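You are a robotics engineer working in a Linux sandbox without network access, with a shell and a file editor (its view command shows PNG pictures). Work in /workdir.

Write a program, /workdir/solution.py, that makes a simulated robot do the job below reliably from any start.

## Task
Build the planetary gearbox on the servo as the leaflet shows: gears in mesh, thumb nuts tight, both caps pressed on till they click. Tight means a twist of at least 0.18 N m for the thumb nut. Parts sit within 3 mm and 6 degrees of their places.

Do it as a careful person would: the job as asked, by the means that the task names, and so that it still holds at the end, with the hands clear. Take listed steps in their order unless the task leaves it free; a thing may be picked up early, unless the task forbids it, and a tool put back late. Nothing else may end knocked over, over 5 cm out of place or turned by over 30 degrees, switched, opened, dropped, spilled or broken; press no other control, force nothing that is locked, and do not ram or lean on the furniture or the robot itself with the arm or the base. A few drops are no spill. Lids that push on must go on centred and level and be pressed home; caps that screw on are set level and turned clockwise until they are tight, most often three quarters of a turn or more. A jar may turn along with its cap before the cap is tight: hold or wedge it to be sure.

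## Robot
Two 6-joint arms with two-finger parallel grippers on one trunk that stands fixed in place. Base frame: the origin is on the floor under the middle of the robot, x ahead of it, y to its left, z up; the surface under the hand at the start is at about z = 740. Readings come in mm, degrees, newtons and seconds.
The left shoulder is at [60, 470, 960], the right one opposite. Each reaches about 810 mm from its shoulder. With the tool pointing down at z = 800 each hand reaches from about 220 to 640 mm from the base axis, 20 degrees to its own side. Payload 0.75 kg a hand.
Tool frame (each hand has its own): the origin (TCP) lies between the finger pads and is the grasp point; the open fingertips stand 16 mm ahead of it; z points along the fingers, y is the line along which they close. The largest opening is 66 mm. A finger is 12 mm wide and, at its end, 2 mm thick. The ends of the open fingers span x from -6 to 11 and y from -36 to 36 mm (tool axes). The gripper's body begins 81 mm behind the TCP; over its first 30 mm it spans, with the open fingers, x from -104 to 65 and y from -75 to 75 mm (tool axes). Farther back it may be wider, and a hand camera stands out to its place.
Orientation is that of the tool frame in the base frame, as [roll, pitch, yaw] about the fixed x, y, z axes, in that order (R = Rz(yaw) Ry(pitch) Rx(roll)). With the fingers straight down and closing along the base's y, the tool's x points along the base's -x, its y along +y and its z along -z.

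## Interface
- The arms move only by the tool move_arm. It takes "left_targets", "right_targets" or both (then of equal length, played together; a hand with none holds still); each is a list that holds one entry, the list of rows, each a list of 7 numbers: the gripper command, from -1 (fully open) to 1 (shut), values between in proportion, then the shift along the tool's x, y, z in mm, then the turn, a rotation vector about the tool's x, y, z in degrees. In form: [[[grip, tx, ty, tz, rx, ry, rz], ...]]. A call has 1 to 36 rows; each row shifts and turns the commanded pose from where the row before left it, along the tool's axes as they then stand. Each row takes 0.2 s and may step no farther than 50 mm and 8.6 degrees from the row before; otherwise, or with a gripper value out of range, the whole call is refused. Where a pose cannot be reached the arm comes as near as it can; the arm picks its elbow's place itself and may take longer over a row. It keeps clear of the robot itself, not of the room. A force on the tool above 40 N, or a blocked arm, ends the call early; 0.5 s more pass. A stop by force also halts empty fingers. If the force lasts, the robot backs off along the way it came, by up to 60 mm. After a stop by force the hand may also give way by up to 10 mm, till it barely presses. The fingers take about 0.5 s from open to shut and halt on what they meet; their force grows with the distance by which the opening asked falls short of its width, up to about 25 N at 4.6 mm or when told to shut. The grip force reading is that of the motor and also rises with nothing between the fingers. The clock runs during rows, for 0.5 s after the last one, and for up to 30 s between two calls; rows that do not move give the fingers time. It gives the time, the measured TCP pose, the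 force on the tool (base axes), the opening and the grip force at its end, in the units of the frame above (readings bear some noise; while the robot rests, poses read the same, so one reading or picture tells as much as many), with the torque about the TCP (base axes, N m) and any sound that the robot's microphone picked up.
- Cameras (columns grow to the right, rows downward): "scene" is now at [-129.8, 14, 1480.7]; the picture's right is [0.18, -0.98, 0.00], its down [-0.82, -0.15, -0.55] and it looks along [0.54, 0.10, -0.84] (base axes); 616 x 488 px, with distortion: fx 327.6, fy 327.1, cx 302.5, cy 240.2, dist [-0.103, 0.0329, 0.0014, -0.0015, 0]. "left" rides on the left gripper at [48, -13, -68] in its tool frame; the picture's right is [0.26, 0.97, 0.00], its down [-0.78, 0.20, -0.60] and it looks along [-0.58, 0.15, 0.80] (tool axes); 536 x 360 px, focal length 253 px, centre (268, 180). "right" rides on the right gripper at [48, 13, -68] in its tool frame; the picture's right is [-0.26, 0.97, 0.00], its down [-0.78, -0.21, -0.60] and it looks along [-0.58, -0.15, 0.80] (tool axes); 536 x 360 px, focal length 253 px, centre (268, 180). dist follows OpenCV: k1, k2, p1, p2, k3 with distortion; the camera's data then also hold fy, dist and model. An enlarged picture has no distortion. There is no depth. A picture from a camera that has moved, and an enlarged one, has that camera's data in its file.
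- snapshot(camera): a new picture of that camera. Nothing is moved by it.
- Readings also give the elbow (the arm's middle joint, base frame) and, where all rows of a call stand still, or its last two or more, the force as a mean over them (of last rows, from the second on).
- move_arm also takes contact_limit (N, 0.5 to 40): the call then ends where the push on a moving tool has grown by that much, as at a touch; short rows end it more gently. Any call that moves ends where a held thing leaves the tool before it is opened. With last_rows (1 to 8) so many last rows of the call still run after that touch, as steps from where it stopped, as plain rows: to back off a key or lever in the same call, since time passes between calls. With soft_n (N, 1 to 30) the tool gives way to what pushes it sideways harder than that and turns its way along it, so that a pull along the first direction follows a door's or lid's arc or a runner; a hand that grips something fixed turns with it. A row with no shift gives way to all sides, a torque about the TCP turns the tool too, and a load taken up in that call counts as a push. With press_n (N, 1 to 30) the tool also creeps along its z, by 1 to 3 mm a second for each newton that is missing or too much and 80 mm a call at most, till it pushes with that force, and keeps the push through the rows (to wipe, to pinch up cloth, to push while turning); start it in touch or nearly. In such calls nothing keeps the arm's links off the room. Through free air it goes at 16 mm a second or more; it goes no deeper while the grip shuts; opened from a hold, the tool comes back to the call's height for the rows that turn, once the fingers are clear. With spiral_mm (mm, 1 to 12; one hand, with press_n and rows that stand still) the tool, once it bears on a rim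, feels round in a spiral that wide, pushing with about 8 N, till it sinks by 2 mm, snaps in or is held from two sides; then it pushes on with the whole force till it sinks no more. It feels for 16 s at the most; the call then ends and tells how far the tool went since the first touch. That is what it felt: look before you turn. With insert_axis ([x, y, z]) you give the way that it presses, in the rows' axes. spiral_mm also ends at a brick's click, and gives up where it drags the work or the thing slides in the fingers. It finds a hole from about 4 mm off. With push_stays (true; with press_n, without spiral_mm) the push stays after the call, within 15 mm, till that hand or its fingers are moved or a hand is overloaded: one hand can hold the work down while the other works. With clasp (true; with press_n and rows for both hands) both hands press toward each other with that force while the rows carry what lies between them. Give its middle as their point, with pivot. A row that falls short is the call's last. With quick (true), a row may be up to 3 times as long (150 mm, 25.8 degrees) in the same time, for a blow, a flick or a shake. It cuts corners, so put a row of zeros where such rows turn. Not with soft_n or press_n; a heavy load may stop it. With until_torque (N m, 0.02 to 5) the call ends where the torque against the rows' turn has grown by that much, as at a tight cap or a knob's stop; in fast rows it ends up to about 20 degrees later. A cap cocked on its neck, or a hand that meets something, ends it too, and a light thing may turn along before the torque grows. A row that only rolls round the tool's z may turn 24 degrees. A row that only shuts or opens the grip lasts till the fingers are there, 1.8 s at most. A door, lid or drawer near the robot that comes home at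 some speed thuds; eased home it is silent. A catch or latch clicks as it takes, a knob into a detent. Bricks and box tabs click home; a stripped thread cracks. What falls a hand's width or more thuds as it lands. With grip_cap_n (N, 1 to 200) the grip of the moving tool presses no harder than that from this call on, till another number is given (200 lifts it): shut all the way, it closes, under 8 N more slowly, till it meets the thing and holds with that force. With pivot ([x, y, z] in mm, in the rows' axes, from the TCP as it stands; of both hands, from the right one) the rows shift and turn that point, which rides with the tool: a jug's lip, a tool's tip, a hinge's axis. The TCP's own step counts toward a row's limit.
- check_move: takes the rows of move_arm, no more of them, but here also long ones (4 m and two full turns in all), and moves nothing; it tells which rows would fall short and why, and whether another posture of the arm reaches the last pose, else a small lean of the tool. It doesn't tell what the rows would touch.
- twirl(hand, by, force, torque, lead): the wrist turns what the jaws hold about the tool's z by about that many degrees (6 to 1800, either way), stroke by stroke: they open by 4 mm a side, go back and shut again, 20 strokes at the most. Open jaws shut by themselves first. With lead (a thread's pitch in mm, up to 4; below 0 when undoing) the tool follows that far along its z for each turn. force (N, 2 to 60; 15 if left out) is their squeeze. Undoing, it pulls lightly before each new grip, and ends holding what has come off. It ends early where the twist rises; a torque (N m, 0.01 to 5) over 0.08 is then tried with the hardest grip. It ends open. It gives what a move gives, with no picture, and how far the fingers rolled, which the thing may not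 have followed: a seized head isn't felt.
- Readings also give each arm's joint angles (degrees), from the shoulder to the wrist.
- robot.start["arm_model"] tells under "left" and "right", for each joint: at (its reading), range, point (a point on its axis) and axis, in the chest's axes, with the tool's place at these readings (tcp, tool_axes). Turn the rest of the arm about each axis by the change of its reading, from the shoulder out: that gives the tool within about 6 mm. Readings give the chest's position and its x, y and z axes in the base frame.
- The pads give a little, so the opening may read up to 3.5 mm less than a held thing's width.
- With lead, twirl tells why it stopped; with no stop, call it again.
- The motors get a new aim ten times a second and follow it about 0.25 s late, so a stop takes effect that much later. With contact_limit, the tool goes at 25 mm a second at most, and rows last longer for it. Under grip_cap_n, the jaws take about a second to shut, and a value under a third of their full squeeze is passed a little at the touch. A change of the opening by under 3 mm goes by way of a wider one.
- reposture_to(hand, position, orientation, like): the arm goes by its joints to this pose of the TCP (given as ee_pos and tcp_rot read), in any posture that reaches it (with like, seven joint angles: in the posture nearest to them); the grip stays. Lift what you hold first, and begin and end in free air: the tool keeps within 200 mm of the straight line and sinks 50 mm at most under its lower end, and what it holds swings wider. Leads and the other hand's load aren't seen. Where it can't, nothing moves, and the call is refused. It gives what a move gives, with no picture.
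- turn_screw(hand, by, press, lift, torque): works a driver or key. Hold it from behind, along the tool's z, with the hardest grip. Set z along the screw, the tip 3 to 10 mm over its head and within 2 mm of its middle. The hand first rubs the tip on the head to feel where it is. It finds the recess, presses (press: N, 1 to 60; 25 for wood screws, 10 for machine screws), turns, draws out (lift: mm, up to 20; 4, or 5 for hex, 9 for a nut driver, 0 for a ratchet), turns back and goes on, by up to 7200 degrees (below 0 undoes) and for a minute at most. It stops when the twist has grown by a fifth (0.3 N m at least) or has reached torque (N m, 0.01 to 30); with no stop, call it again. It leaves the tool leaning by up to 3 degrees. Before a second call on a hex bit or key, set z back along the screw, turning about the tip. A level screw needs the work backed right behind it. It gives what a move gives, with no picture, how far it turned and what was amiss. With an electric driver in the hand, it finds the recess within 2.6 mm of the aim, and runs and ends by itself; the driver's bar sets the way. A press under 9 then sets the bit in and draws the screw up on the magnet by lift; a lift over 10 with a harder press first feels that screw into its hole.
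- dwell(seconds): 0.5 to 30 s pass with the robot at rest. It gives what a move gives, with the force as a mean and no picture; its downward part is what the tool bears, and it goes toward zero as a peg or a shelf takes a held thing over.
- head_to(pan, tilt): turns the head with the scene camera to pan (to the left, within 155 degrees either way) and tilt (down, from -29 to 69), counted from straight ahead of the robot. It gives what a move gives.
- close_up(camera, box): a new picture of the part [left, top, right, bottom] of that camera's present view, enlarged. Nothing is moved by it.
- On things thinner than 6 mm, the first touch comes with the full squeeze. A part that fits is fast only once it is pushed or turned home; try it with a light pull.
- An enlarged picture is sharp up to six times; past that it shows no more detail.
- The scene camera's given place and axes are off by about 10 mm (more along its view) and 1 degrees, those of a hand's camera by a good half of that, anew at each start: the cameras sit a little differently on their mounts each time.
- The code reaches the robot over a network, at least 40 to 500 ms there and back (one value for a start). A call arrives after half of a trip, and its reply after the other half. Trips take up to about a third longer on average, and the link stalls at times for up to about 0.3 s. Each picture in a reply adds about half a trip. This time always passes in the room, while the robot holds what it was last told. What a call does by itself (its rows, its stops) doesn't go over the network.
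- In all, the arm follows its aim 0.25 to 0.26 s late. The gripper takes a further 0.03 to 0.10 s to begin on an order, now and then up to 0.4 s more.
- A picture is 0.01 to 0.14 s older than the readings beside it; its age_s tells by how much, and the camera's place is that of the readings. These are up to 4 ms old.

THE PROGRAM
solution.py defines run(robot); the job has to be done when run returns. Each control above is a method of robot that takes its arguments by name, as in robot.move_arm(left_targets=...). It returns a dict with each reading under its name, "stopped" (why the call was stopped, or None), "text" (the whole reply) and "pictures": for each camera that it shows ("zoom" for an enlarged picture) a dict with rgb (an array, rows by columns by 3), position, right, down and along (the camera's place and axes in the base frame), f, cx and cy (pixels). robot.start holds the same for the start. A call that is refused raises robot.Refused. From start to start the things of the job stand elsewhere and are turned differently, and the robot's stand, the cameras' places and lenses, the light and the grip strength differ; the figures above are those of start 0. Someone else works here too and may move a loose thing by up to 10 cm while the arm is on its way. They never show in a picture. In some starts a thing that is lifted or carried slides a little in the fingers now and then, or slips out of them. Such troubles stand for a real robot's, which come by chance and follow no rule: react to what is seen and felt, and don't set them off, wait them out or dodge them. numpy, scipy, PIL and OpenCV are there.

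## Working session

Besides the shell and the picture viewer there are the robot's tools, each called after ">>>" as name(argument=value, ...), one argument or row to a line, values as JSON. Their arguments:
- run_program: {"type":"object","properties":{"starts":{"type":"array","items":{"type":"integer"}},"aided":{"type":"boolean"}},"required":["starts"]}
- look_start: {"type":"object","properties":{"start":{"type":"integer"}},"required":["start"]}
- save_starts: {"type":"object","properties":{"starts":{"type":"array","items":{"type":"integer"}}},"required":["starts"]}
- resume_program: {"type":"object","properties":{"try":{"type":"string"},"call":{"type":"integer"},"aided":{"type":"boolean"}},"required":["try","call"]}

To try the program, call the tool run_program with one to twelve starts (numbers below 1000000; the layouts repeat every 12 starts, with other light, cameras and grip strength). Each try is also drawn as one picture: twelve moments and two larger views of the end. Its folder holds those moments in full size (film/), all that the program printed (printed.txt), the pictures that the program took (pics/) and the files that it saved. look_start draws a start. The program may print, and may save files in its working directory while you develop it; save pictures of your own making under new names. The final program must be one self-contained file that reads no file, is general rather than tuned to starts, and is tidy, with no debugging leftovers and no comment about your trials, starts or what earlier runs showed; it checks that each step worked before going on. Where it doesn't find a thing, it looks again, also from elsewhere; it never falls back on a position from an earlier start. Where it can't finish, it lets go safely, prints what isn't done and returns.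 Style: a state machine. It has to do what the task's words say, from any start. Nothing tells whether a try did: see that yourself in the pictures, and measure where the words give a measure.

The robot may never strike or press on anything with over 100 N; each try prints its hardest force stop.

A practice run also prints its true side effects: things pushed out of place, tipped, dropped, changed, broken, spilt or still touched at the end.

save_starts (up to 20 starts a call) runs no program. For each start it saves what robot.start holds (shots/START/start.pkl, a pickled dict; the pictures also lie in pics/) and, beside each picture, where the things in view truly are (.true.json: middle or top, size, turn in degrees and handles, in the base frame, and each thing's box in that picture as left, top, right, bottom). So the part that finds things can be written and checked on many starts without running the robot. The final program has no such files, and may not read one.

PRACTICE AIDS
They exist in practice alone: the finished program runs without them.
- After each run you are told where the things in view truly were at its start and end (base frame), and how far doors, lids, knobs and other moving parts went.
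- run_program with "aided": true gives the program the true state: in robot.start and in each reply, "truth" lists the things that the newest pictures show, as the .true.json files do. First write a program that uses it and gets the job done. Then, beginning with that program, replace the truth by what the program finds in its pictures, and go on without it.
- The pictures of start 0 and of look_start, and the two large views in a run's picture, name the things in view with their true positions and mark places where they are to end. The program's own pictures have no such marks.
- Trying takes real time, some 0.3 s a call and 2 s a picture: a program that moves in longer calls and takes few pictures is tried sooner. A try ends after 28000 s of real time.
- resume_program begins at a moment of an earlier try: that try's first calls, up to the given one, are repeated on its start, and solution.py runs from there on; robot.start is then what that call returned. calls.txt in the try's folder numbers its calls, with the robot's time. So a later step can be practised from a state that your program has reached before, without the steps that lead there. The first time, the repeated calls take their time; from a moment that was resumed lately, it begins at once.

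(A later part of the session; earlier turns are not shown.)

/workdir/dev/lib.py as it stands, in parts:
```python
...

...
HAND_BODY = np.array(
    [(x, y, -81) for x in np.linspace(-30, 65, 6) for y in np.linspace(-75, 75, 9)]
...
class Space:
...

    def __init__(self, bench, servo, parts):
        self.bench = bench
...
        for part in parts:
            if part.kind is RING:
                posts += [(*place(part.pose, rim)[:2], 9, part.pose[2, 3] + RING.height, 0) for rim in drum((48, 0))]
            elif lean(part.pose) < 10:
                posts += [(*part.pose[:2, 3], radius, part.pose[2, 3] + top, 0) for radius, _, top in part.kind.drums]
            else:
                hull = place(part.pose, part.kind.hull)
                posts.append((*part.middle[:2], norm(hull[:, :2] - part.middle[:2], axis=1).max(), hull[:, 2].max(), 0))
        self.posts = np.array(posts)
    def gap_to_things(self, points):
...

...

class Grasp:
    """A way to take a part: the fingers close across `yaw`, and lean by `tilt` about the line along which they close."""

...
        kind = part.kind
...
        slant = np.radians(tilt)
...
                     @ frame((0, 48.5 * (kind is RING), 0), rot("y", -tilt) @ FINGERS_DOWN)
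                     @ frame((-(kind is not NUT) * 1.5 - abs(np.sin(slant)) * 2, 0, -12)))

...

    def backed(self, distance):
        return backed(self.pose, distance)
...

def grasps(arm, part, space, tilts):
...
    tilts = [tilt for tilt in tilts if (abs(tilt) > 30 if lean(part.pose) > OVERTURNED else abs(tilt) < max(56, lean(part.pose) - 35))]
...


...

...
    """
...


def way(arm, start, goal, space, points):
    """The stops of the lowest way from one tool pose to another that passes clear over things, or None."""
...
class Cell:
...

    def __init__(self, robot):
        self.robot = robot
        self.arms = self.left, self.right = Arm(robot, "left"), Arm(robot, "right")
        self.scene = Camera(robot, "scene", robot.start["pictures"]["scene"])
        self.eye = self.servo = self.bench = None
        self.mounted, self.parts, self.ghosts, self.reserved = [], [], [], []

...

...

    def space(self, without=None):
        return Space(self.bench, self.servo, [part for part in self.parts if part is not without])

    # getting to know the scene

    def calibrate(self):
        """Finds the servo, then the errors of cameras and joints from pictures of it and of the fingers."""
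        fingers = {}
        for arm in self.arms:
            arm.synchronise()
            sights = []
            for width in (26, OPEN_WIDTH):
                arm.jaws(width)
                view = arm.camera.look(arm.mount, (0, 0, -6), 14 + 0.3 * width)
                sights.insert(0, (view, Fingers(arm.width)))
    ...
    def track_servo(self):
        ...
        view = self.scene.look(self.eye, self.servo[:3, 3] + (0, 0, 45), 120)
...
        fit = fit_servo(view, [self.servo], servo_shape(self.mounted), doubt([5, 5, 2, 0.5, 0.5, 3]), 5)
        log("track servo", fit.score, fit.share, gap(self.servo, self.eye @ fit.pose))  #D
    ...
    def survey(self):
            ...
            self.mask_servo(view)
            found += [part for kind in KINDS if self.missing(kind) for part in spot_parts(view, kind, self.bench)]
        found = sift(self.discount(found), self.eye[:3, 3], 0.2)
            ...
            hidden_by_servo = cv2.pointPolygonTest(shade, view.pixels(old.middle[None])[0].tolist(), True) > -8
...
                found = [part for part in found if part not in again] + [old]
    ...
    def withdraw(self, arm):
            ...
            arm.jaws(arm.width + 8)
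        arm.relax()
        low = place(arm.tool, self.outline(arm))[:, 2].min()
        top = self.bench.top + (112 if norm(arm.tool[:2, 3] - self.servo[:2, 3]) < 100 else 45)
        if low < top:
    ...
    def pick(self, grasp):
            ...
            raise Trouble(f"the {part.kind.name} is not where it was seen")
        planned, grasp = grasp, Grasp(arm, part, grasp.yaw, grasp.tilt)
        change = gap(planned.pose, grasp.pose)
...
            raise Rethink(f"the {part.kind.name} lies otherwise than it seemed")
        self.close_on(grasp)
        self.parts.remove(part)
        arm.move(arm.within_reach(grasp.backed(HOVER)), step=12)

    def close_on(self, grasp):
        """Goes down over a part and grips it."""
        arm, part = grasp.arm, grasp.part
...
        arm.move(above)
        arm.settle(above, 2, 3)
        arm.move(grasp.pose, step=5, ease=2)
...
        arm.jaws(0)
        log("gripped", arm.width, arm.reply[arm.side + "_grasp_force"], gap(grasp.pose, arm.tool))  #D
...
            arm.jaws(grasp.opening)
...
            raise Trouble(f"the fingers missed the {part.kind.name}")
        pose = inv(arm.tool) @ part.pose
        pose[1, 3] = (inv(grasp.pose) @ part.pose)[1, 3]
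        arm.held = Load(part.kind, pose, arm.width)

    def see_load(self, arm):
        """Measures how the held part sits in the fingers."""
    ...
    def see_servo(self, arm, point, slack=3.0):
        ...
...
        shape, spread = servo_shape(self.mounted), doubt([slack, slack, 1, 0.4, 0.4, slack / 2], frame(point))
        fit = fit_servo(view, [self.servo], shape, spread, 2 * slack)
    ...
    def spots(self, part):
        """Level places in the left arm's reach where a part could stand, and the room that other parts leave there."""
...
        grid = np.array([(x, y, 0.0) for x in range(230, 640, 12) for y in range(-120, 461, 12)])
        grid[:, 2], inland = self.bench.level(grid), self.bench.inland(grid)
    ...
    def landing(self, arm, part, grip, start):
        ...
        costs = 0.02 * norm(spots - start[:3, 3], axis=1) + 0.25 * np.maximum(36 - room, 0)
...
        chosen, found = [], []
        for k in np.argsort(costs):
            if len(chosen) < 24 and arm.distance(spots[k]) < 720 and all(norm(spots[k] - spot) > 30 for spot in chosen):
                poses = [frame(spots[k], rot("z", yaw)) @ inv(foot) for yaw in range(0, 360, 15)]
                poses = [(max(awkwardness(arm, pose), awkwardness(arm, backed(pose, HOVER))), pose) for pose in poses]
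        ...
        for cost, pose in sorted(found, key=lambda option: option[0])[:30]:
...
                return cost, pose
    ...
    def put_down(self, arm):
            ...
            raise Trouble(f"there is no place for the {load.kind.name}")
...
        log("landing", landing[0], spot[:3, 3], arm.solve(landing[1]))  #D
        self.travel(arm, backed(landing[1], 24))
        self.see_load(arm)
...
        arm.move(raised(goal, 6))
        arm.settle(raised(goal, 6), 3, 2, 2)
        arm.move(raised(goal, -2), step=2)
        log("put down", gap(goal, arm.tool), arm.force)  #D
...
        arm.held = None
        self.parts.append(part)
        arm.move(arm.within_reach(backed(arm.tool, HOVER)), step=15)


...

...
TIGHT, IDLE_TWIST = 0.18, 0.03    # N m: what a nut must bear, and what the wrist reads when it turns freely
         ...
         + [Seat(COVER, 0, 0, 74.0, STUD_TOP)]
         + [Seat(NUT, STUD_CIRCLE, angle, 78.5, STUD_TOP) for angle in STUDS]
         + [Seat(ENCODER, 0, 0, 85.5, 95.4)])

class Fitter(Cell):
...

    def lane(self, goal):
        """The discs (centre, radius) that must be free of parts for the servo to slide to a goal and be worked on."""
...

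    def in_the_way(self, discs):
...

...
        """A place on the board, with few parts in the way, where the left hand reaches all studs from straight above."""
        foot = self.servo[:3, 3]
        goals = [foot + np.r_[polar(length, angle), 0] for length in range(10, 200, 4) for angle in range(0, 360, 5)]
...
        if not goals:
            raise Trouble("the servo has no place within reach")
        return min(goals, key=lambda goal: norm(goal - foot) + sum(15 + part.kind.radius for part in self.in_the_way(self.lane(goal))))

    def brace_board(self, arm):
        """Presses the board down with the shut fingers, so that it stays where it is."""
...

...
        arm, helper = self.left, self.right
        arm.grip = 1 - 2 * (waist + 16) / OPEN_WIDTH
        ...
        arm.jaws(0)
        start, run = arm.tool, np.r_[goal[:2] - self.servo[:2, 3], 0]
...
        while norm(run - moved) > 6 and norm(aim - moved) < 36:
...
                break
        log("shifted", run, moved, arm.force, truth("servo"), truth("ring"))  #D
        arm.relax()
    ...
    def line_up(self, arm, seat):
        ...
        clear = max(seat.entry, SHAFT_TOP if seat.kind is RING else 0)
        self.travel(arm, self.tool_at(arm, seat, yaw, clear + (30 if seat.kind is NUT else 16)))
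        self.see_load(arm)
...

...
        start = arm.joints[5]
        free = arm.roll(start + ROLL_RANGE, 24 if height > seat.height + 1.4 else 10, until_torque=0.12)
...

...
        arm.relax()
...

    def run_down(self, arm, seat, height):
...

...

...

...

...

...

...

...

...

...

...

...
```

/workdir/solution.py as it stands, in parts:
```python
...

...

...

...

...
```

```bash
cd /workdir/dev; cat > /tmp/e2.py <<'E'
from sub import *
# ---- plan
cut('70','    def __init__(self, bench, servo, parts):','        for part in parts:','''    def __init__(self, bench, servo, parts):
        self.bench = bench
        x, y, foot = servo[:3, 3]
        posts = [(x, y, 67, foot + 38, 0), (x, y, SERVO_RADIUS + 1, foot + 93, foot + 38), (x, y, 24, foot + 102, 0)]
''')
sub('70','9, part.pose[2, 3] + RING.height) for','9, part.pose[2, 3] + RING.height, 0) for')
sub('70','radius, part.pose[2, 3] + top) for','radius, part.pose[2, 3] + top, 0) for')
sub('70','hull[:, 2].max()))','hull[:, 2].max(), 0))')
sub('70','''        x, y, radius, top = self.posts.T[:, :, None]
        return np.maximum(np.hypot(points[:, 0] - x, points[:, 1] - y) - radius, points[:, 2] - top).min()''','''        x, y, radius, top, bottom = self.posts.T[:, :, None]
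        upright = np.maximum(points[:, 2] - top, bottom - points[:, 2])
        return np.maximum(np.hypot(points[:, 0] - x, points[:, 1] - y) - radius, upright).min()''')
cut('70','class Grasp:','    def backed(self','''class Grasp:
    """A way to take a part: the fingers close across `yaw`, and lean by `tilt` about the line along which they close."""

    def __init__(self, arm, part, yaw, tilt):
        self.arm, self.part, self.yaw, self.tilt, self.cost = arm, part, yaw, tilt, np.inf
        kind = part.kind
        base, self.waist, hold = part.pose, kind.waist, kind.hold
        if lean(part.pose) > OVERTURNED:
            radius, bottom, _ = max(kind.drums)
            base, self.waist, hold = part.overturned, 2 * radius, max(kind.height - bottom - 9, 2)
        self.opening = min(self.waist + 14, OPEN_WIDTH)
        slant = np.radians(tilt)
        height = hold + 4 * np.cos(slant) + 5 * abs(np.sin(slant))
        self.pose = (upright_frame(base) @ frame((0, 0, height), rot("z", yaw))
                     @ frame((0, 48.5 * (kind is RING), 0), rot("y", -tilt) @ FINGERS_DOWN)
                     @ frame((-(kind is not NUT) * 1.5 - abs(np.sin(slant)) * 2, 0, -12)))

    def assess(self, space):
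        """Notes and returns how awkward and how crowded the grasp is."""
        self.cost = max(awkwardness(self.arm, self.pose), awkwardness(self.arm, self.backed(HOVER)))
        if self.pose[2, 2] > -0.54:
            self.cost = np.inf
        if self.cost < np.inf:
            points = hand_points(self.opening)
            self.cost += max(space.crowding(self.backed(back), points) for back in (0, 25, HOVER)) + 0.15 * abs(self.tilt)
        return self.cost

''')
cut('70','def grasps(','def way(','''def grasps(arm, part, space, tilts):
    """The grasps that an arm can make, cheapest first."""
    swing = bearing(part.pose[:3, 2] if 30 < lean(part.pose) < 150 else part.middle - arm.shoulder)
    tilts = [tilt for tilt in tilts if (abs(tilt) > 30 if lean(part.pose) > OVERTURNED else abs(tilt) < 25 + 0.4 * lean(part.pose) or abs(tilt) < 56)]
    found = [Grasp(arm, part, swing + yaw, tilt) for yaw in range(-180, 180, 15) for tilt in tilts]
    return sorted((grasp for grasp in found if grasp.assess(space) < WORST_GRASP), key=lambda grasp: grasp.cost)


def footing(kind, grip):
    """The frame (tool axes) that lies on the bench when a part, held at the pose `grip`, is put down.

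    A part that the hand cannot stand upright is laid on its side, to be taken anew.
    """
    slant = np.degrees(np.arctan2(grip[0, 2], -grip[2, 2]))
    rest = max(90, abs(slant) - 46) if abs(slant) > 72 else max(0, abs(slant) - 52)
    axes = rot("y", np.sign(slant) * rest) @ grip[:3, :3]
    hull = place(grip, kind.hull) @ axes
    return frame(axes @ np.r_[hull[:, :2].mean(axis=0), hull[:, 2].min()], axes)


''')
sub('70','HOVER = 55.0\n','HOVER, OVERTURNED, WORST_GRASP = 55.0, 135.0, 75.0\nTILTS = (0, 12, 24, 34, 42, 49, 55, 62, 70, -24, -34, -42, -48, -62, -70)\n')
sub('70','''if (abs(tilt) > 30 if lean(part.pose) > OVERTURNED else abs(tilt) < 25 + 0.4 * lean(part.pose) or abs(tilt) < 56)]''','''if (abs(tilt) > 30 if lean(part.pose) > OVERTURNED else abs(tilt) < max(56, lean(part.pose) - 35))]''')
# ---- cell
sub('80','''    def space(self, without=None):''','''    def missing(self, kind):
        """How many parts of a kind are not yet on the servo."""
        return kind.count - sum(other is kind for other, _ in self.mounted)

    def likeliest(self, kind):
        """The surest sightings of a kind, no more than there can be loose parts of it."""
        return sorted((part for part in self.parts if part.kind is kind), key=lambda part: -part.score)[:self.missing(kind)]

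    def space(self, without=None):''')
sub('80','found += [part for kind in KINDS for part in spot_parts','found += [part for kind in KINDS if self.missing(kind) for part in spot_parts')
sub('80','if old.inspected and again and old.pose[2, 2] < 0.99 or hidden_by_servo and not again:','if old.inspected if again else hidden_by_servo:')
sub('80','''        fit = fit_servo(view, [self.servo], servo_shape(self.mounted), doubt([5, 5, 2, 0.5, 0.5, 3]), 5)''','''        self.servo[2, 3] = self.bench.top
        fit = fit_servo(view, [self.servo], servo_shape(self.mounted), doubt([5, 5, 2, 0.5, 0.5, 3]), 5)''')
cut('80','        planned, grasp = grasp, Grasp(','    def see_load(','''        planned, grasp = grasp, Grasp(arm, part, grasp.yaw, grasp.tilt)
        change = gap(planned.pose, grasp.pose)
        crowded = self.space(part).crowding(grasp.pose, hand_points(grasp.opening)) > planned.cost + 20
        if norm(change[:3]) > 6 or norm(change[3:]) > 5 or crowded or not arm.reaches(grasp.pose, -4) or grasp.waist != planned.waist:
            raise Rethink(f"the {part.kind.name} lies otherwise than it seemed")
        self.close_on(grasp)
        self.parts.remove(part)
        arm.move(arm.within_reach(grasp.backed(HOVER)), step=12)

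    def close_on(self, grasp):
        """Goes down over a part and grips it."""
        arm, part = grasp.arm, grasp.part
        depth = place(part.pose, part.kind.hull)[:, 2].max() - place(grasp.pose, FINGERTIP)[2]
        above = arm.within_reach(grasp.backed(depth + 7))
        arm.move(above)
        arm.settle(above, 2, 3)
        arm.move(grasp.pose, step=5, ease=2)
        arm.settle(grasp.pose, 1.0 if part.kind is NUT else 1.4, 1.0)
        arm.jaws(0)
        log("gripped", arm.width, arm.reply[arm.side + "_grasp_force"], gap(grasp.pose, arm.tool))  #D
        if not -6 < arm.width - grasp.waist < 2:
            arm.jaws(grasp.opening)
            part.inspected = False
            raise Trouble(f"the fingers missed the {part.kind.name}")
        pose = inv(arm.tool) @ part.pose
        pose[1, 3] = (inv(grasp.pose) @ part.pose)[1, 3]
        arm.held = Load(part.kind, pose, arm.width)

''')
sub('80','''        shape, spread = servo_shape(self.mounted), doubt(''','''        self.servo[2, 3] = self.bench.top
        shape, spread = servo_shape(self.mounted), doubt(''')
sub('80','''        radius = part.kind.radius
        grid =''','''        radius = part.kind.radius + 6 * (lean(part.pose) > OVERTURNED)
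        grid =''')
sub('80','''        points, roll = hand_points(part.kind.waist + 12), arm.solve(start)[5]
''','''        points, roll, foot = hand_points(part.kind.waist + 12), arm.solve(start)[5], footing(part.kind, grip)
''')
sub('80','poses = [frame(spots[k], rot("z", yaw)) @ inv(grip) for','poses = [frame(spots[k], rot("z", yaw)) @ inv(foot) for')
sub('80','''            if way(arm, start, backed(pose, 24), space, points):''','''            if cost < WORST_GRASP and way(arm, start, backed(pose, 24), space, points):''')
sub('80','(0, 12, 24, 34, 42, 49, 55, -24, -42))]','TILTS)]')
cut('80','        spot = levelled(landing[1] @ load.pose)',None,'''        spot = landing[1] @ footing(load.kind, load.pose)
        log("landing", landing[0], spot[:3, 3], arm.solve(landing[1]))  #D
        self.travel(arm, backed(landing[1], 24))
        self.see_load(arm)
        foot = footing(load.kind, load.pose)
        goal = frame(spot[:3, 3], levelled(arm.tool @ foot)[:3, :3]) @ inv(foot)
        if norm(gap(landing[1], goal)[3:]) > 8:
            raise Rethink(f"the {load.kind.name} has shifted in the fingers")
        arm.move(raised(goal, 6))
        arm.settle(raised(goal, 6), 3, 2, 2)
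        arm.move(raised(goal, -2), step=2)
        log("put down", gap(goal, arm.tool), arm.force)  #D
        part.pose = raised(arm.tool, spot[2, 3] - (arm.tool @ foot)[2, 3]) @ load.pose
        part.pose = levelled(part.pose) if lean(part.pose) < 25 else part.pose
        arm.jaws(load.width + 13)
        arm.held = None
        self.parts.append(part)
        arm.move(arm.within_reach(backed(arm.tool, HOVER)), step=15)
''')
# ---- fit
sub('85','Seat(ENCODER, 0, 0, 84.0, 95.4)','Seat(ENCODER, 0, 0, 85.5, 95.4)')
sub('85','Seat(NUT, STUD_CIRCLE, angle, 78.5, STUD_TOP)','Seat(NUT, STUD_CIRCLE, angle, 78.5, STUD_TOP)')
cut('85','    def lane(self, goal):','    def brace_board(','''    def lane(self, goal):
        """The discs (centre, radius) that must be free of parts for the servo to slide to a goal and be worked on."""
        return [(point, SERVO_RADIUS - 4) for point in np.linspace(self.servo[:3, 3], goal, 5)[1:]] + [(goal, SERVO_RADIUS + 18)]

    def in_the_way(self, discs):
        return [part for kind in KINDS for part in self.likeliest(kind)
                if any(part.apart(centre) < radius + max(kind.radius, 14) for centre, radius in discs)]

    def working_place(self, away_from=None):
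        """A place on the board, with few parts in the way, where the left hand reaches all studs from straight above."""
        foot = self.servo[:3, 3]
        goals = [foot + np.r_[polar(length, angle), 0] for length in range(10, 200, 4) for angle in range(0, 360, 5)]
        goals = [goal for goal in goals if self.bench.inland(goal) > 58 and (500 if away_from else 560) < self.stud_reach(goal) < 574]
        if away_from:
            goals = [goal for goal in goals if away_from.apart(goal) > 130 and (goal - foot) @ (away_from.middle - foot) < 0]
        if not goals:
            raise Trouble("the servo has no place within reach")
        return min(goals, key=lambda goal: norm(goal - foot) + sum(15 + part.kind.radius for part in self.in_the_way(self.lane(goal))))

''')
cut('85','    def shift_servo(','        arm, helper','''    def shift_servo(self, goal):
        """Slides the servo over the board to a new place, by the stoutest post in its middle."""
        height, waist = (98, COVER.waist) if not self.missing(COVER) else (90, SUN.waist) if not self.missing(SUN) else (80, 8)
''')
cut('85','        start, run = arm.tool, np.r_[goal','        log("shifted"','''        start, run = arm.tool, np.r_[goal[:2] - self.servo[:2, 3], 0]
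        aim = moved = np.zeros(3)
        while norm(run - moved) > 6 and norm(aim - moved) < 30:
            more = (run - moved) * (1 + 4 / norm(run - moved))
            more *= min(1, 14 / norm(more)) if aim.any() else 1
            path = [arm.solve(frame(aim + more * share + (0, 0, 4)) @ start) for share in np.linspace(0, 1, int(norm(more) / 4) + 2)[1:]]
            free = arm.follow(path, still=2)
            aim, moved = aim + more, (arm.tool[:3, 3] - start[:3, 3]) * (1, 1, 0)
            log("drag", run, aim, moved, arm.force)  #D
            if not free:
                break
''')
sub('85','''        arm.move(frame(moved) @ start)
        self.servo = frame(moved * (1, 1, 0)) @ self.servo
''','''        arm.relax()
        self.servo = frame(moved) @ self.servo
''')
sub('85','norm(aim - moved) < 30:','norm(aim - moved) < 36:')
sub('85','''self.tool_at(arm, seat, yaw, clear + 16))''','''self.tool_at(arm, seat, yaw, clear + (30 if seat.kind is NUT else 16)))''')
cut('85','    def run_down(','    def tighten(','''    def stroke(self, arm, seat, height):
        """Turns the gripped nut as far as the wrist goes. Returns its new height and whether it ran freely."""
        start = arm.joints[5]
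        free = arm.roll(start + ROLL_RANGE, 24 if height > seat.height + 1.4 else 10, until_torque=0.12)
        log("stroke", free, start - arm.joints[5], arm.twist, arm.force, arm.width, self.foot(arm) if arm.held else "")  #D
        return max(height - NUT_PITCH * (start - arm.joints[5]) / 360, seat.height), free

    def start_nut(self, arm, seat, yaw, stir):
        """Presses the held nut on its stud and turns it. Returns its height, or None if a light pull lifts it off again."""
        self.lower(arm, seat, yaw, seat.entry - 3, stir)
        arm.press(4)
        log("pressed", self.foot(arm) - seat.point(0), arm.force)  #D
        height, _ = self.stroke(arm, seat, THREAD_START)
        arm.relax()
        start = arm.tool
        arm.follow([arm.solve(raised(start, rise)) for rise in (2, 4, 6, 7)], still=2, stride=9)
        log("pulled", arm.tool[:3, 3] - start[:3, 3], arm.force)  #D
        return height if arm.tool[2, 3] - start[2, 3] < 3.5 else None

    def run_down(self, arm, seat, height):
        """Turns the nut down its stud, stroke by stroke. Tells whether it met its seat."""
        for _ in range(10):
            self.regrip_nut(arm, seat, height, ROLL_RANGE)
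            height, free = self.stroke(arm, seat, height)
            if not free and height < seat.height + 1.5:
                return True
        return False

''')
sub('85','NUT_PITCH, ROLL_RANGE = 1.0, 160.0','NUT_PITCH, THREAD_START, ROLL_RANGE = 1.0, 84.5, 160.0')
# ---- job
cut('90','    def __init__(self, robot):','    def on_calibrate(','''    def __init__(self, robot):
        super().__init__(robot)
        self.todo = list(SEATS)
        self.faults = []
        self.home = self.goal = self.cramped = self.grasp = self.after_pick = self.yaw = self.height = None
        self.rounds = self.setbacks = self.retries = self.shifts = self.twist = 0

    def run(self, state="calibrate"):
        while state != "end":
            checkpoint(self, state)  #D
            try:
                state = getattr(self, "on_" + state)()
            except Rethink as news:
                log("rethink", news)  #D
                state = "end" if state == "give_up" else "decide"
            except (Trouble, self.robot.Refused) as trouble:
                log("TROUBLE", trouble)  #D
                self.setbacks += 1
                state = "end" if state == "give_up" else "recover" if self.setbacks < 9 else "give_up"
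                if state != "recover":
                    self.faults.append(str(trouble))
        for fault in self.faults + [f"a {seat.kind.name} is not fitted" for seat in self.todo]:
            print("Not done:", fault)

    @property
    def seat(self):
        return self.todo[0]

''')
cut('90','    def on_decide(','    def on_search(','''    def on_decide(self):
        if not self.todo:
            return "finish"
        kind = self.seat.kind
        self.rounds += 1
        if self.rounds > 40:
            self.faults.append(f"the {kind.name} cannot be taken in a useful way")
            return "give_up"
        self.goal = self.servo_goal()
        self.reserved = [] if self.goal is None else self.lane(self.goal)
        for arm in self.arms:
            if arm.held:
                ready = arm is self.left and arm.held.kind is kind and arm.held.pose[2, 2] < -0.96
                return "line_up" if ready and self.goal is None and self.setbacks % 3 != 2 else "land"
        if self.goal is not None:
            blockers = [part for part in self.in_the_way(self.reserved) if part is not self.cramped]
            return self.ferry(blockers) if blockers else "shift"
        parts = self.likeliest(kind)
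        if not parts:
            return "search"
        direct = [grasp for part in parts for grasp in grasps(self.left, part, self.space(part), [0])[:1]]
        if direct and min(grasp.cost for grasp in direct) < 25:
            self.grasp, self.after_pick = min(direct, key=lambda grasp: grasp.cost - 10 * grasp.part.score), "line_up"
            return "pick"
        spots, rooms = self.spots(parts[0])
        if rooms.min(axis=0).max() < 16:
            spot = spots[np.argmin((rooms < 20).sum(axis=0) + 0.002 * norm(spots - parts[0].middle, axis=1))]
            self.reserved = [(spot, kind.radius + 20)]
            return self.ferry([part for part in self.in_the_way(self.reserved) if part is not parts[0]] or parts)
        return self.ferry(parts)

    def servo_goal(self):
        """Where the servo has to be slid before the next seat is filled, or None. For the last one it goes back home."""
        foot = self.servo[:3, 3]
        if self.cramped:
            return self.working_place(self.cramped)
        if self.seat.kind is not ENCODER:
            return self.working_place() if self.stud_reach(foot) > 586 else None
        inward = np.r_[(self.left.shoulder - self.home)[:2], 0] / self.left.distance(self.home)
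        goal = self.home + inward * max(0, self.left.distance(self.home) - 570)
        astray = norm((goal - foot)[:2]) > 15 and self.shifts < 2
        return goal if astray or self.left.distance(foot) > 586 else None

    def ferry(self, parts):
        """Sets out to move the first of some parts that can be moved, else to make room round one of them."""
        neighbours = [other for part in parts for other in self.in_the_way([(part.middle, part.kind.radius + 22)]) if other not in parts]
        for part in parts + neighbours:
            plan = self.plan_ferry(part)
            if plan:
                self.grasp, self.after_pick = plan[1], "land"
                return "pick"
            if part.apart(self.servo[:3, 3]) < 122 and not self.cramped:
                self.cramped = part
                return "decide"
        self.ghosts.append(parts[0])
        self.cramped = None
        raise Trouble(f"the {parts[0].kind.name} cannot be brought within reach")

''')
cut('90','    def on_shift(','    def on_land(','''    def on_shift(self):
        self.shifts += 1
        self.cramped = None
        self.shift_servo(self.goal)
        return "survey"

    def on_pick(self):
        log("grasp", self.grasp.arm.side, self.grasp.part.kind.name, self.grasp.part.middle, self.grasp.yaw, self.grasp.tilt, self.grasp.cost, self.after_pick)  #D
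        self.pick(self.grasp)
        return self.after_pick

''')
sub('90','if self.foot(arm)[2] > seat.entry - 4:','if self.foot(arm)[2] > max(seat.entry - 4, seat.height + 2.5):')
cut('90','    def on_start_nut(','    def on_screw(','''    def on_start_nut(self):
        self.height = self.start_nut(self.left, self.seat, self.yaw, 1.5 * bool(self.setbacks))
        if self.height is None:
            raise Trouble("the thumb nut does not catch its thread")
        return "screw"

''')
sub('90','self.setbacks = self.retries = self.picks = 0','self.rounds = self.setbacks = self.retries = self.shifts = 0')
E
PYTHONPATH=. python3 /tmp/e2.py && python3 build.py lib && cat exp/r.py; ls /workdir/runs/021_start20/ck | sort -n | tr '\n' ' '; grep -n "==" /workdir/runs/021_start20/log.txt | awk '$2>480 && $2<550'
```

```text
lib 2032 lines
def run(robot):
    c,tag=restore(robot); c.troubles=0; c.run('decide' if tag=='pick' else tag)
0.pkl 42.pkl 49.pkl 57.pkl 64.pkl 73.pkl 81.pkl 99.pkl 110.pkl 119.pkl 127.pkl 130.pkl 132.pkl 139.pkl 150.pkl 156.pkl 158.pkl 166.pkl 175.pkl 182.pkl 184.pkl 193.pkl 200.pkl 209.pkl 214.pkl 220.pkl 222.pkl 230.pkl 237.pkl 243.pkl 245.pkl 256.pkl 261.pkl 271.pkl 273.pkl 284.pkl 291.pkl 299.pkl 304.pkl 311.pkl 313.pkl 320.pkl 328.pkl 336.pkl 338.pkl 347.pkl 353.pkl 357.pkl 359.pkl 367.pkl 375.pkl 382.pkl 384.pkl 399.pkl 406.pkl 414.pkl 416.pkl 423.pkl 430.pkl 438.pkl 444.pkl 451.pkl 453.pkl 463.pkl 470.pkl 482.pkl 490.pkl 494.pkl 496.pkl 506.pkl 513.pkl 515.pkl 520.pkl 525.pkl 534.pkl 541.pkl 548.pkl 550.pkl 619.pkl 621.pkl 631.pkl 638.pkl 651.pkl 657.pkl 659.pkl 735.pkl 737.pkl 749.pkl 753.pkl 762.pkl 772.pkl 776.pkl 785.pkl 795.pkl 799.pkl 808.pkl 818.pkl 821.pkl 825.pkl 834.pkl 844.pkl 847.pkl 856.pkl 866.pkl 869.pkl 878.pkl 888.pkl 415: 482  833.2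 == line_up
422: 490  843.4 == lower
425: 494  851.0 == check
429: 496  851.0 == decide
430: 496  851.0 == pick
439: 506  867.6 == line_up
445: 513  879.3 == start_nut
448: 515  887.2 == screw
452: 520  896.4 == recover
453: 525  902.3 == survey
456: 534  909.6 == decide
457: 534  909.6 == pick
463: 541  926.3 == line_up
469: 548  938.1 == start_nut
```

```bash
cd /workdir/dev; PYTHONPATH=. python3 - <<'E'
from sub import *
sub('90','''            return "calibrate"
        for arm in self.arms:
            self.withdraw(arm)''','''            return "calibrate"
        self.cramped = None
        for arm in self.arms:
            self.withdraw(arm)''')
E
cat > exp/n.py <<'E'
class J(Job):
    def on_start_nut(self):
        arm, seat = self.left, self.seat
        self.lower(arm, seat, self.yaw, seat.entry - 3); arm.press(4)
        log('control pressed', self.foot(arm) - seat.point(0), arm.force); arm.relax()
        start = arm.tool
        arm.follow([arm.solve(raised(start, rise)) for rise in (2, 4, 6, 7)], still=2, stride=9)
        log("control pulled", arm.tool[:3, 3] - start[:3, 3], arm.force)
        if arm.tool[2,3]-start[2,3] > 3:
            over = self.tool_at(arm, seat, self.yaw, seat.entry + 4); arm.settle(over, .8, 1.8)
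        return Job.on_start_nut(self)
    def on_screw(self):
        arm, seat = self.left, self.seat
        self.regrip_nut(arm, seat, self.height, ROLL_RANGE)
        h, _ = self.stroke(arm, seat, self.height)
        self.let_go(arm, NUT.waist)
        self.see_servo(arm, seat.point())
        log(truth('servo'), truth('nut'))
        self.mounted.append((NUT, seat.point(h))); self.todo.pop(0); self.rounds = self.setbacks = 0
        return 'decide'
def run(robot):
    _D['max'] = 330
    j = J(robot); j.todo = [s for s in SEATS if s.kind is NUT]; j.run()
E
python3 build.py exp n
```

```text
exp 2060 lines
```

>>> run_program(
  starts=[7,2,4],
  aided=true,
)

```text
start 7: the program ran to its end; ended at 104 s after 69 calls; force stops 0; side effects: none; picture: runs/022_start7/film.png
truly, at the start (base frame, mm): gearbox servo middle [483.0, 138.0, 794.0], turned 90.0 degrees; ring gear middle [558.0, 296.0, 758.0], turned 173.0 degrees; flanged bush middle [584.0, 151.0, 760.0], turned -176.0 degrees; planet gear middle [618.0, 415.0, 760.0], turned -46.0 degrees; planet gear middle [682.0, 445.0, 756.0], turned 90.0 degrees; flanged bush middle [674.0, 62.0, 760.0], turned -57.0 degrees; planet gear middle [343.0, 207.0, 751.0], turned 16.0 degrees; sun gear middle [357.0, 281.0, 755.0], turned 53.0 degrees; spacer sleeve middle [476.0, 308.0, 764.0], turned -174.0 degrees; spacer sleeve middle [444.0, -94.0, 764.0], turned -33.0 degrees; spacer sleeve middle [376.0, 2.0, 755.0], turned -12.0 degrees; gearbox cover middle [610.0, -72.0, 760.0], turned -90.0 degrees; magnet cap middle [296.0, 294.0, 747.0], turned -131.0 degrees; thumb nut middle [581.0, -207.0, 752.0], turned -174.0 degrees; thumb nut middle [323.0, -147.0, 747.0], turned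 1.0 degrees; thumb nut middle [303.0, -3.0, 747.0], turned 101.0 degrees
truly, at the end (base frame, mm): gearbox servo middle [483.0, 138.0, 794.0], turned 90.0 degrees; ring gear middle [584.0, 322.0, 758.0], turned 172.0 degrees; flanged bush middle [584.0, 151.0, 760.0], turned -176.0 degrees; planet gear middle [618.0, 415.0, 760.0], turned -46.0 degrees; planet gear middle [682.0, 445.0, 756.0], turned 90.0 degrees; flanged bush middle [674.0, 62.0, 760.0], turned -57.0 degrees; planet gear middle [343.0, 207.0, 751.0], turned 16.0 degrees; sun gear middle [357.0, 281.0, 755.0], turned 53.0 degrees; spacer sleeve middle [476.0, 308.0, 764.0], turned -174.0 degrees; spacer sleeve middle [444.0, -94.0, 764.0], turned -33.0 degrees; spacer sleeve middle [376.0, 2.0, 755.0], turned -12.0 degrees; gearbox cover middle [610.0, -72.0, 760.0], turned -90.0 degrees; magnet cap middle [296.0, 294.0, 747.0], turned -131.0 degrees; thumb nut middle [581.0, -207.0, 752.0], turned -174.0 degrees; thumb nut middle [323.0, -147.0, 747.0], turned 1.0 degrees; thumb nut middle [303.0, -3.0, 747.0], turned 101.0 degrees
 s in SEATS if s.kind is NUT]; j.run()
                                                                ~~~~~^^
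  File "solution.py", line 1787, in run
    state = getattr(self, "on_" + state)()
  File "solution.py", line 1880, in on_shift
    self.shift_servo(self.goal)
    ~~~~~~~~~~~~~~~~^^^^^^^^^^^
  File "solution.py", line 1574, in shift_servo
    self.brace_board(helper)
    ~~~~~~~~~~~~~~~~^^^^^^^^
  File "solution.py", line 1559, in brace_board
    pose = min((pose for pose in poses if arm.reaches(raised(pose, HOVER), 6)),
               key=lambda pose: 0.05 * arm.distance(pose[:3, 3]) - min(space.gap_to_things(place(pose, points)), 30))
ValueError: min() iterable argument is empty

start 2: the program ran to its end; ended at 379 s after 209 calls; force stops 0; side effects: none; picture: runs/022_start2/film.png
truly, at the start (base frame, mm): gearbox servo middle [540.0, 120.0, 794.0], turned -90.0 degrees; ring gear middle [591.0, 311.0, 758.0], turned 89.0 degrees; flanged bush middle [484.0, 446.0, 751.0], turned -133.0 degrees; planet gear middle [585.0, 443.0, 757.0], turned -170.0 degrees; flanged bush middle [414.0, 353.0, 760.0], turned -137.0 degrees; planet gear middle [326.0, 362.0, 751.0], turned -137.0 degrees; flanged bush middle [271.0, 353.0, 751.0], turned -27.0 degrees; planet gear middle [483.0, 357.0, 760.0], turned 161.0 degrees; sun gear middle [386.0, 188.0, 760.0], turned 74.0 degrees; spacer sleeve middle [474.0, -208.0, 755.0], turned 129.0 degrees; spacer sleeve middle [639.0, 88.0, 764.0], turned 75.0 degrees; spacer sleeve middle [320.0, -5.0, 755.0], turned 150.0 degrees; gearbox cover middle [595.0, -67.0, 760.0], turned -90.0 degrees; magnet cap middle [657.0, 215.0, 756.0], turned -179.0 degrees; thumb nut middle [298.0, 115.0, 747.0], turned -138.0 degrees; thumb nut middle [388.0, -243.0, 747.0], turned -36.0 degrees
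truly, at the end (base frame, mm): gearbox servo middle [483.0, 194.0, 794.0], turned -94.0 degrees; ring gear middle [591.0, 312.0, 758.0], turned 89.0 degrees; flanged bush middle [484.0, 446.0, 751.0], turned -133.0 degrees; planet gear middle [585.0, 445.0, 757.0], turned -169.0 degrees; flanged bush middle [414.0, 354.0, 760.0], turned -137.0 degrees; planet gear middle [326.0, 362.0, 751.0], turned -137.0 degrees; flanged bush middle [271.0, 353.0, 751.0], turned -27.0 degrees; planet gear middle [483.0, 358.0, 760.0], turned 161.0 degrees; sun gear middle [385.0, 189.0, 760.0], turned 75.0 degrees; spacer sleeve middle [474.0, -208.0, 755.0], turned 129.0 degrees; spacer sleeve middle [639.0, 89.0, 764.0], turned 75.0 degrees; spacer sleeve middle [320.0, -5.0, 755.0], turned 150.0 degrees; gearbox cover middle [596.0, -66.0, 760.0], turned -90.0 degrees; magnet cap middle [657.0, 216.0, 756.0], turned -179.0 degrees; thumb nut middle [511.0, 136.0, 838.0], turned 70.0 degrees; thumb nut middle [519.0, 247.0, 838.0], turned -98.0 degrees

start 4: the program ran to its end; ended at 365 s after 207 calls; force stops 0; side effects: none; picture: runs/022_start4/film.png
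truly, at the start (base frame, mm): gearbox servo middle [540.0, 120.0, 794.0], turned -90.0 degrees; ring gear middle [536.0, 368.0, 758.0], turned 152.0 degrees; flanged bush middle [320.0, 189.0, 751.0], turned -115.0 degrees; planet gear middle [412.0, 285.0, 760.0], turned -147.0 degrees; flanged bush middle [387.0, 60.0, 751.0], turned -160.0 degrees; planet gear middle [657.0, 116.0, 760.0], turned 73.0 degrees; flanged bush middle [347.0, 104.0, 751.0], turned 168.0 degrees; planet gear middle [730.0, 418.0, 751.0], turned 175.0 degrees; sun gear middle [272.0, 184.0, 755.0], turned 165.0 degrees; spacer sleeve middle [381.0, 228.0, 747.0], turned 97.0 degrees; spacer sleeve middle [307.0, -98.0, 755.0], turned 137.0 degrees; spacer sleeve middle [350.0, -173.0, 755.0], turned -140.0 degrees; gearbox cover middle [609.0, -51.0, 760.0], turned 92.0 degrees; magnet cap middle [421.0, 414.0, 756.0], turned 96.0 degrees; thumb nut middle [546.0, -172.0, 756.0], turned 94.0 degrees; thumb nut middle [298.0, 130.0, 747.0], turned 26.0 degrees
truly, at the end (base frame, mm): gearbox servo middle [477.0, 191.0, 794.0], turned -90.0 degrees; ring gear middle [536.0, 372.0, 758.0], turned 153.0 degrees; flanged bush middle [320.0, 189.0, 751.0], turned -115.0 degrees; planet gear middle [412.0, 288.0, 760.0], turned -146.0 degrees; flanged bush middle [387.0, 60.0, 751.0], turned -160.0 degrees; planet gear middle [659.0, 120.0, 760.0], turned 73.0 degrees; flanged bush middle [347.0, 104.0, 751.0], turned 168.0 degrees; planet gear middle [730.0, 418.0, 751.0], turned 175.0 degrees; sun gear middle [272.0, 184.0, 755.0], turned 165.0 degrees; spacer sleeve middle [381.0, 228.0, 747.0], turned 97.0 degrees; spacer sleeve middle [307.0, -98.0, 755.0], turned 137.0 degrees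; spacer sleeve middle [350.0, -173.0, 755.0], turned -140.0 degrees; gearbox cover middle [612.0, -47.0, 760.0], turned 93.0 degrees; magnet cap middle [420.0, 417.0, 756.0], turned 96.0 degrees; thumb nut middle [509.0, 136.0, 838.0], turned 90.0 degrees; thumb nut middle [509.0, 247.0, 838.0], turned 19.0 degrees
```

```bash
cd /workdir/dev
for s in 2 4; do W=150 ./lg.sh 022_start$s 40 "survey\|gearbox s\|load\|inspect\|gripped\|track" ; done; W=200 ./lg.sh 022_start7 30 | head -30
```

```text
  41   69.1 view 0.80 0.66
  42   73.7 calibration [0.2 0.7 0.8 0.6 0.7 0.5 0.8 0.5 0.7 0.4 0.8 0.5 0.7 1.2 1.1] [ 0.03  0.27 -0.16  2.24 -0.28  1.28 -0.81 -6.84  3.86 -0.13  0.
  52   86.9 servo 0.77 0.65 shift [ 0.12  0.03  0.32  0.07 -0.23  0.08]
  57   99.7 brace [ 433.51 -165.49  757.73] [ 433.67 -164.34  762.92] [-7.7 -6.6 22.2]
  61  111.9 drag [-49.2   70.36   0.  ] [-51.5   73.63   0.  ] [-54.91  66.65   0.  ] [ 6.4 -5.5 -5.5]
  62  113.6 drag [-49.2   70.36   0.  ] [-42.43  79.51   0.  ] [-54.12  70.92   0.  ] [-8.3  3.3  2.3]
  67  119.9 servo 0.79 0.66 shift [-0.11  0.28  0.26  0.1  -0.26 -4.22]
  78  129.1 grasp left thumb nut [329.37  39.1  743.4 ] -57.99 0 0.13 line_up
  89  156.7 servo 0.77 0.52 shift [-0.38 -0.65  0.37 -0.17 -0.01 -0.04]
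  92  163.1 lower thumb nut 83.00 0.00 foot [ 0.58 -0.11 84.38] lean 0.14 [0.  0.1 6.1] 24.60
  93  164.9 control pressed [ 0.5  -0.23 84.19] [ 0.5 -2.1 12. ]
  95  168.1 control pulled [-0.15  0.2   7.9 ] [ 0.8 -0.1 -1.4]
  97  171.2 lower thumb nut 83.00 0.00 foot [ 0.52  0.42 83.78] lean 0.20 [-0.6  1.6  6.6] 24.60
  98  173.0 pressed [ 0.55  0.46 83.67] [ 1.6 -0.9 10.8]
  99  175.9 stroke True 241.74 -0.05 [ 4.7 -3.1  2.1] 24.60 [33.35 55.21 83.04]
 101  179.0 pulled [0.07 2.35 1.37] [  4.1  -0.6 -10.2]
 108  191.1 stroke True 318.02 -0.03 [ 1.5 -1.   0.1] 24.10 
 111  194.1 servo 0.50 0.33 shift [ 0.85  0.27  0.68  0.25 -0.19 -2.23]
 111  194.1 grasp left thumb nut [295.69 110.14 743.38] 3.22 0 1.84 line_up
 126  222.6 servo 0.73 0.49 shift [-0.54  0.21 -0.37  0.24 -0.41 -0.17]
 131  231.7 lower thumb nut 83.00 0.00 foot [ 0.31  0.64 83.9 ] lean 0.06 [-0.2  0.6  9.1] 24.50
 132  233.6 control pressed [ 0.41  0.66 83.9 ] [ 0.6 -1.9 10.1]
 134  236.7 control pulled [ 0.2  -0.23  8.4 ] [ 1.3 -0.4 -2.1]
 138  242.5 lower thumb nut 83.00 0.00 foot [ 0.18 -0.12 83.69] lean 0.19 [-0.4  0.3  6. ] 24.50
 139  244.4 pressed [ 0.21 -0.15 83.7 ] [ 0.8 -0.1  6.6]
 140  247.7 stroke True 308.44 -0.03 [ 4.9 -2.  10.2] 24.70 [-63.47   0.23  81.81]
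 142  250.9 pulled [-0.81  1.39  2.  ] [ 2.9 -1.4 -5.6]
 149  263.0 stroke True 319.82 -0.01 [ 1.5 -1.9 -0.9] 24.60 
 152  266.1 servo 0.62 0.61 shift [ 0.05  0.27 -1.    0.09 -0.49  0.  ]
 152  266.1 grasp right thumb nut [ 381.52 -248.61  743.42] 34.52 0 0.10 land
 162  289.1 landing 5.95 [362.    24.   736.73] [58.89 62.19 45.14  0.78 70.11 -7.27]
 168  299.5 put down [-1.73 -0.49 -0.13  0.06 -0.34 -0.13] [-3.1 -5.9  4.5]
 170  302.9 grasp left thumb nut [363.24  25.45 743.73] -55.70 0 0.13 line_up
 186  333.3 servo 0.77 0.62 shift [-0.29 -0.38  1.53  0.13 -0.27  0.1 ]
 188  338.1 lower thumb nut 83.00 0.00 foot [ 0.42  0.51 82.6 ] lean 0.27 [0.6 0.5 5.9] 24.10
 189  340.0 control pressed [ 0.32  0.33 82.5 ] [-2.   1.3  8.5]
 191  343.3 control pulled [-0.1   0.84  8.19] [ 0.3  0.  -2.2]
 193  346.4 lower thumb nut 83.00 0.00 foot [ 1.26  0.31 83.01] lean 0.16 [ 1.1 -0.6  6.5] 24.10
 194  348.3 pressed [ 1.36  0.36 82.95] [ 2.1 -2.9  9.5]
 195  351.8 stroke True 323.55 -0.00 [ 2.5 -1.7  3.8] 24.10 [ 33.55 -54.63  82.02]
 197  354.9 pulled [-2.23  0.56  1.98] [ 1.  -1.4 -7.2]
 204  366.7 stroke True 319.37 -0.05 [ 3.4 -1.9  0.7] 25.10 
 207  369.9 servo 0.64 0.72 shift [ 0.11 -0.26  0.35  0.2  -0.13  2.14]
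 209  378.9 real 662 s, cpu 23 s
  41   64.1 view 0.82 0.78
  42   67.7 calibration [0.5 0.7 0.5 0.7 1.1 1.3 0.8 0.9 0.9 0.7 0.7 0.9 0.3 0.5 0.9] [  0.55   0.25  -0.38  -0.31  -2.42   0.01  -0.02  -1.65 -15.83 
  52   79.3 servo 0.78 0.65 shift [-0.18 -0.12  0.52  0.04  0.04  0.12]
  57   91.7 brace [ 425.08 -161.    759.46] [ 424.74 -160.46  764.25] [-12.  -10.9  22.7]
  62  104.9 drag [-57.59  69.11   0.  ] [-60.15  72.18   0.  ] [-62.96  68.9    0.  ] [ 7.5 -5.6 -7.1]
  67  111.3 servo 0.81 0.66 shift [ 1.68  0.15 -0.02  0.15  0.08  0.05]
  78  120.2 grasp left thumb nut [305.27 128.57 745.08] -144.32 0 2.73 line_up
  90  153.0 servo 0.80 0.79 shift [ 1.04 -0.47  1.35 -0.07  0.07  0.06]
  92  157.6 lower thumb nut 83.00 0.00 foot [-0.04  0.47 83.41] lean 0.19 [-3.4  0.6  6.8] 24.50
  93  159.3 control pressed [ 0.13  0.44 83.35] [-3.1  1.1 10. ]
  95  162.4 control pulled [-0.19  0.51  6.48] [ 0.9 -0.6 -0.7]
 101  170.0 lower thumb nut 83.00 0.00 foot [ 0.14  0.26 83.3 ] lean 0.22 [0.7 0.2 4.7] 24.50
 102  171.8 pressed [ 0.42  0.3  83.05] [-0.1  0.8 12.9]
 103  175.2 stroke True 326.05 -0.04 [-0.2  0.8  8.2] 24.50 [32.65 55.7  81.84]
 105  178.2 pulled [-1.92  0.12  2.38] [ 0.4 -1.3 -8.8]
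 113  191.1 stroke True 318.56 -0.02 [ 0.4 -0.5 -0.4] 24.80 
 116  194.1 servo 0.70 0.79 shift [-0.84  0.78  0.85  0.16 -0.08  1.59]
 116  194.1 grasp left thumb nut [275.16 -36.5  745.04] -171.99 0 3.17 line_up
 128  215.5 servo 0.83 0.44 shift [-0.2   0.45 -0.09  0.14 -0.32 -0.11]
 130  220.2 lower thumb nut 83.00 0.00 foot [ 0.35  0.86 84.09] lean 0.10 [-0.6  1.3  8.4] 24.10
 131  222.0 control pressed [ 0.52  0.92 84.12] [-1.1  1.  12.4]
 133  225.0 control pulled [ 0.89 -0.61  8.55] [ 0.7 -0.9 -1.9]
 138  231.4 lower thumb nut 83.00 0.00 foot [-0.27  1.11 83.97] lean 0.22 [-1.2  1.5  7.9] 24.10
 139  233.2 pressed [-0.18  1.19 83.97] [-1.3  0.5 12.5]
 140  236.0 stroke True 239.55 -0.04 [-0.5  1.7 12.3] 24.10 [-64.44   0.88  83.3 ]
 142  239.1 pulled [-0.27  1.91  1.42] [  3.8  -1.1 -11. ]
 148  250.2 stroke True 318.96 -0.00 [ 0.9  0.6 -0.3] 24.80 
 151  253.2 servo 0.59 0.39 shift [ 0.23  0.05  0.32  0.12  0.07 -1.52]
 151  253.2 grasp right thumb nut [ 554.41 -170.67  754.22] 31.18 0 0.15 land
 161  277.0 landing 9.22 [314.    60.   738.46] [ 65.1   65.29  38.93  -1.12  76.51 -27.91]
 166  285.5 put down [-1.24 -1.12  0.53  0.17 -0.38 -0.33] [1.2 1.4 8.1]
 168  289.1 grasp left thumb nut [315.14  61.4  745.46] -88.02 0 0.91 line_up
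 183  318.8 servo 0.80 0.42 shift [-0.09 -0.65  0.05  0.42  0.31  0.  ]
 185  323.4 lower thumb nut 83.00 0.00 foot [-0.26  0.73 83.52] lean 0.16 [0.2 0.1 9.8] 24.70
 186  325.2 control pressed [-0.23  0.8  83.54] [ 0.1 -1.1  9.8]
 188  328.2 control pulled [-0.32  0.02  6.96] [ 0.  -0.2 -1.4]
 190  331.1 lower thumb nut 83.00 0.00 foot [ 0.07 -0.14 83.55] lean 0.06 [ 0.4 -0.4  8.7] 24.70
 191  332.9 pressed [ 0.1  -0.03 83.56] [-0.1  0.1  8. ]
 192  336.2 stroke True 316.07 -0.07 [-0.1  1.2  7.1] 24.50 [ 32.09 -55.38  82.55]
 194  339.4 pulled [-1.08  2.14  3.07] [-1.2  2.5 -9.5]
 201  351.9 stroke True 319.53 -0.04 [ 0.5 -0.1  0.5] 24.00 
 204  354.9 servo 0.64 0.55 shift [-0.53 -0.   -0.58  0.39  0.39 -0.15]
 207  365.3 real 640 s, cpu 21 s
  30   40.7 view 0.74 0.94
  33   52.5 view 0.86 0.92
  35   55.9 view 0.84 0.99
  37   58.0 view 0.83 1.00
  39   62.2 view 0.82 0.94
  41   65.5 view 0.81 1.00
  42   69.9 calibration [0.3 0.5 0.2 0.6 1.1 0.7 0.4 0.7 1.5 0.9 0.6 0.5 0.4 0.6 0.9] [-0.41  0.19 -0.26  0.62 -0.93  3.32 -2.89 -1.63 -7.08  0.15  0.42 -0.15  0.97  0.32 -0.45 -1.73 -2.64 -2.05 -2.71
  43   69.9 track servo 0.71 1.00 [-0.3   0.26  0.48  0.1   0.02  0.02]
  49   69.9 survey ring ge[564. 298. 755.] 0.87; magnet [301. 295. 745.] 0.92; thumb n[310.  -3. 745.] 0.79; spacer [383.   3. 753.] 0.73; thumb n[ 330. -147.  745.] 0.71; spacer [482. 310. 762.] 0.71
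  49   69.9 grasp left ring gear [563.51 298.21 755.24] -3.86 0 0.21 land
  52   80.8 inspect ring gear 0.77 moved [ 0.1  -0.58  1.35] lean 0.25 z 0.60
  58   88.9 gripped 10.60 33.30 [-0.81  0.74  0.82  0.06 -0.19  0.02]
  59   91.0 landing 4.22 [590.   324.   747.24] [10.76 51.83 63.82 -0.58 65.15  3.13]
  62   94.0 load 0.78 0.25 shift [ 0.6  -0.21  0.19  0.02 -0.3   0.75] pose [  0.    -0.    -1.     3.56 -48.68  21.42]
  64   97.1 put down [ 0.32  0.43 -0.35  0.05  0.22 -0.02] [-4.7  0.5  6.9]
  69  104.0 servo 0.72 0.73 shift [-0.12 -0.24  0.2   0.29  0.05  0.05]
  69  104.0 Traceback (most recent call last):
  File "solution.py", line 2029, in outer
    try: inner(_Spy(robot))
         ~~~~~^^^^^^^^^^^^^
  File "solution.py", line 2058, in run
    j = J(robot); j.todo = [s for s in SEATS if s.kind is NUT]; j.run()
                                                                ~~~~~^^
  File "solution.py", line 1787, in run
    state = getattr(self, "on_" + state)()
  File "solution.py", line 1880, in on_shift
    self.shift_servo(self.goal)
    ~~~~~~~~~~~~~~~~^^^^^^^^^^^
  File "solution.py", line 1574, in shift_servo
    self.brace_board(helper)
```

```bash
cd /workdir/dev; python3 build.py lib; python3 - <<'E'
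from lib import *
import glob
from t_post import job
for run in ['022_start7','022_start2','022_start4','021_start13','021_start15','021_start20']:
    c=restore(None,f'/workdir/runs/{run}/ck/42.pkl')[0]
    b=c.bench; print(run,b.board[:3,3],bearing(b.board[:3,0]),b.half,'corners',place(b.board,[(x*b.half[0],y*b.half[1],0) for x in(-1,1) for y in(-1,1)])[:,:2].round().tolist(), c.stud_reach(c.servo[:3,3]))
E
ls /workdir/runs/022_start7/film
```

```text
lib 2033 lines
00_0s.png
01_12s.png
02_13s.png
03_27s.png
04_41s.png
05_46s.png
06_58s.png
07_66s.png
08_77s.png
09_88s.png
10_94s.png
11_104s.pngTraceback (most recent call last):
  File "<stdin>", line 5, in <module>
  File "/workdir/dev/lib.py", line 2022, in restore
    job, tag, _D['n'] = _U(open(path or open('/workdir/dev/resume.txt').read().strip(), 'rb')).load()
                        ~~~~~~~~~~~~~~~~~~~~~~~~~~~~~~~~~~~~~~~~~~~~~~~~~~~~~~~~~~~~~~~~~~~~~~~~~~~^^
  File "/workdir/dev/lib.py", line 2014, in persistent_load
    def persistent_load(s, k): return SEATS[k] if isinstance(k, int) else _D.get('robot') if k == '_robot' else globals()[k]
                                                                                                                ~~~~~~~~~^^^
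KeyError: 'J'
```

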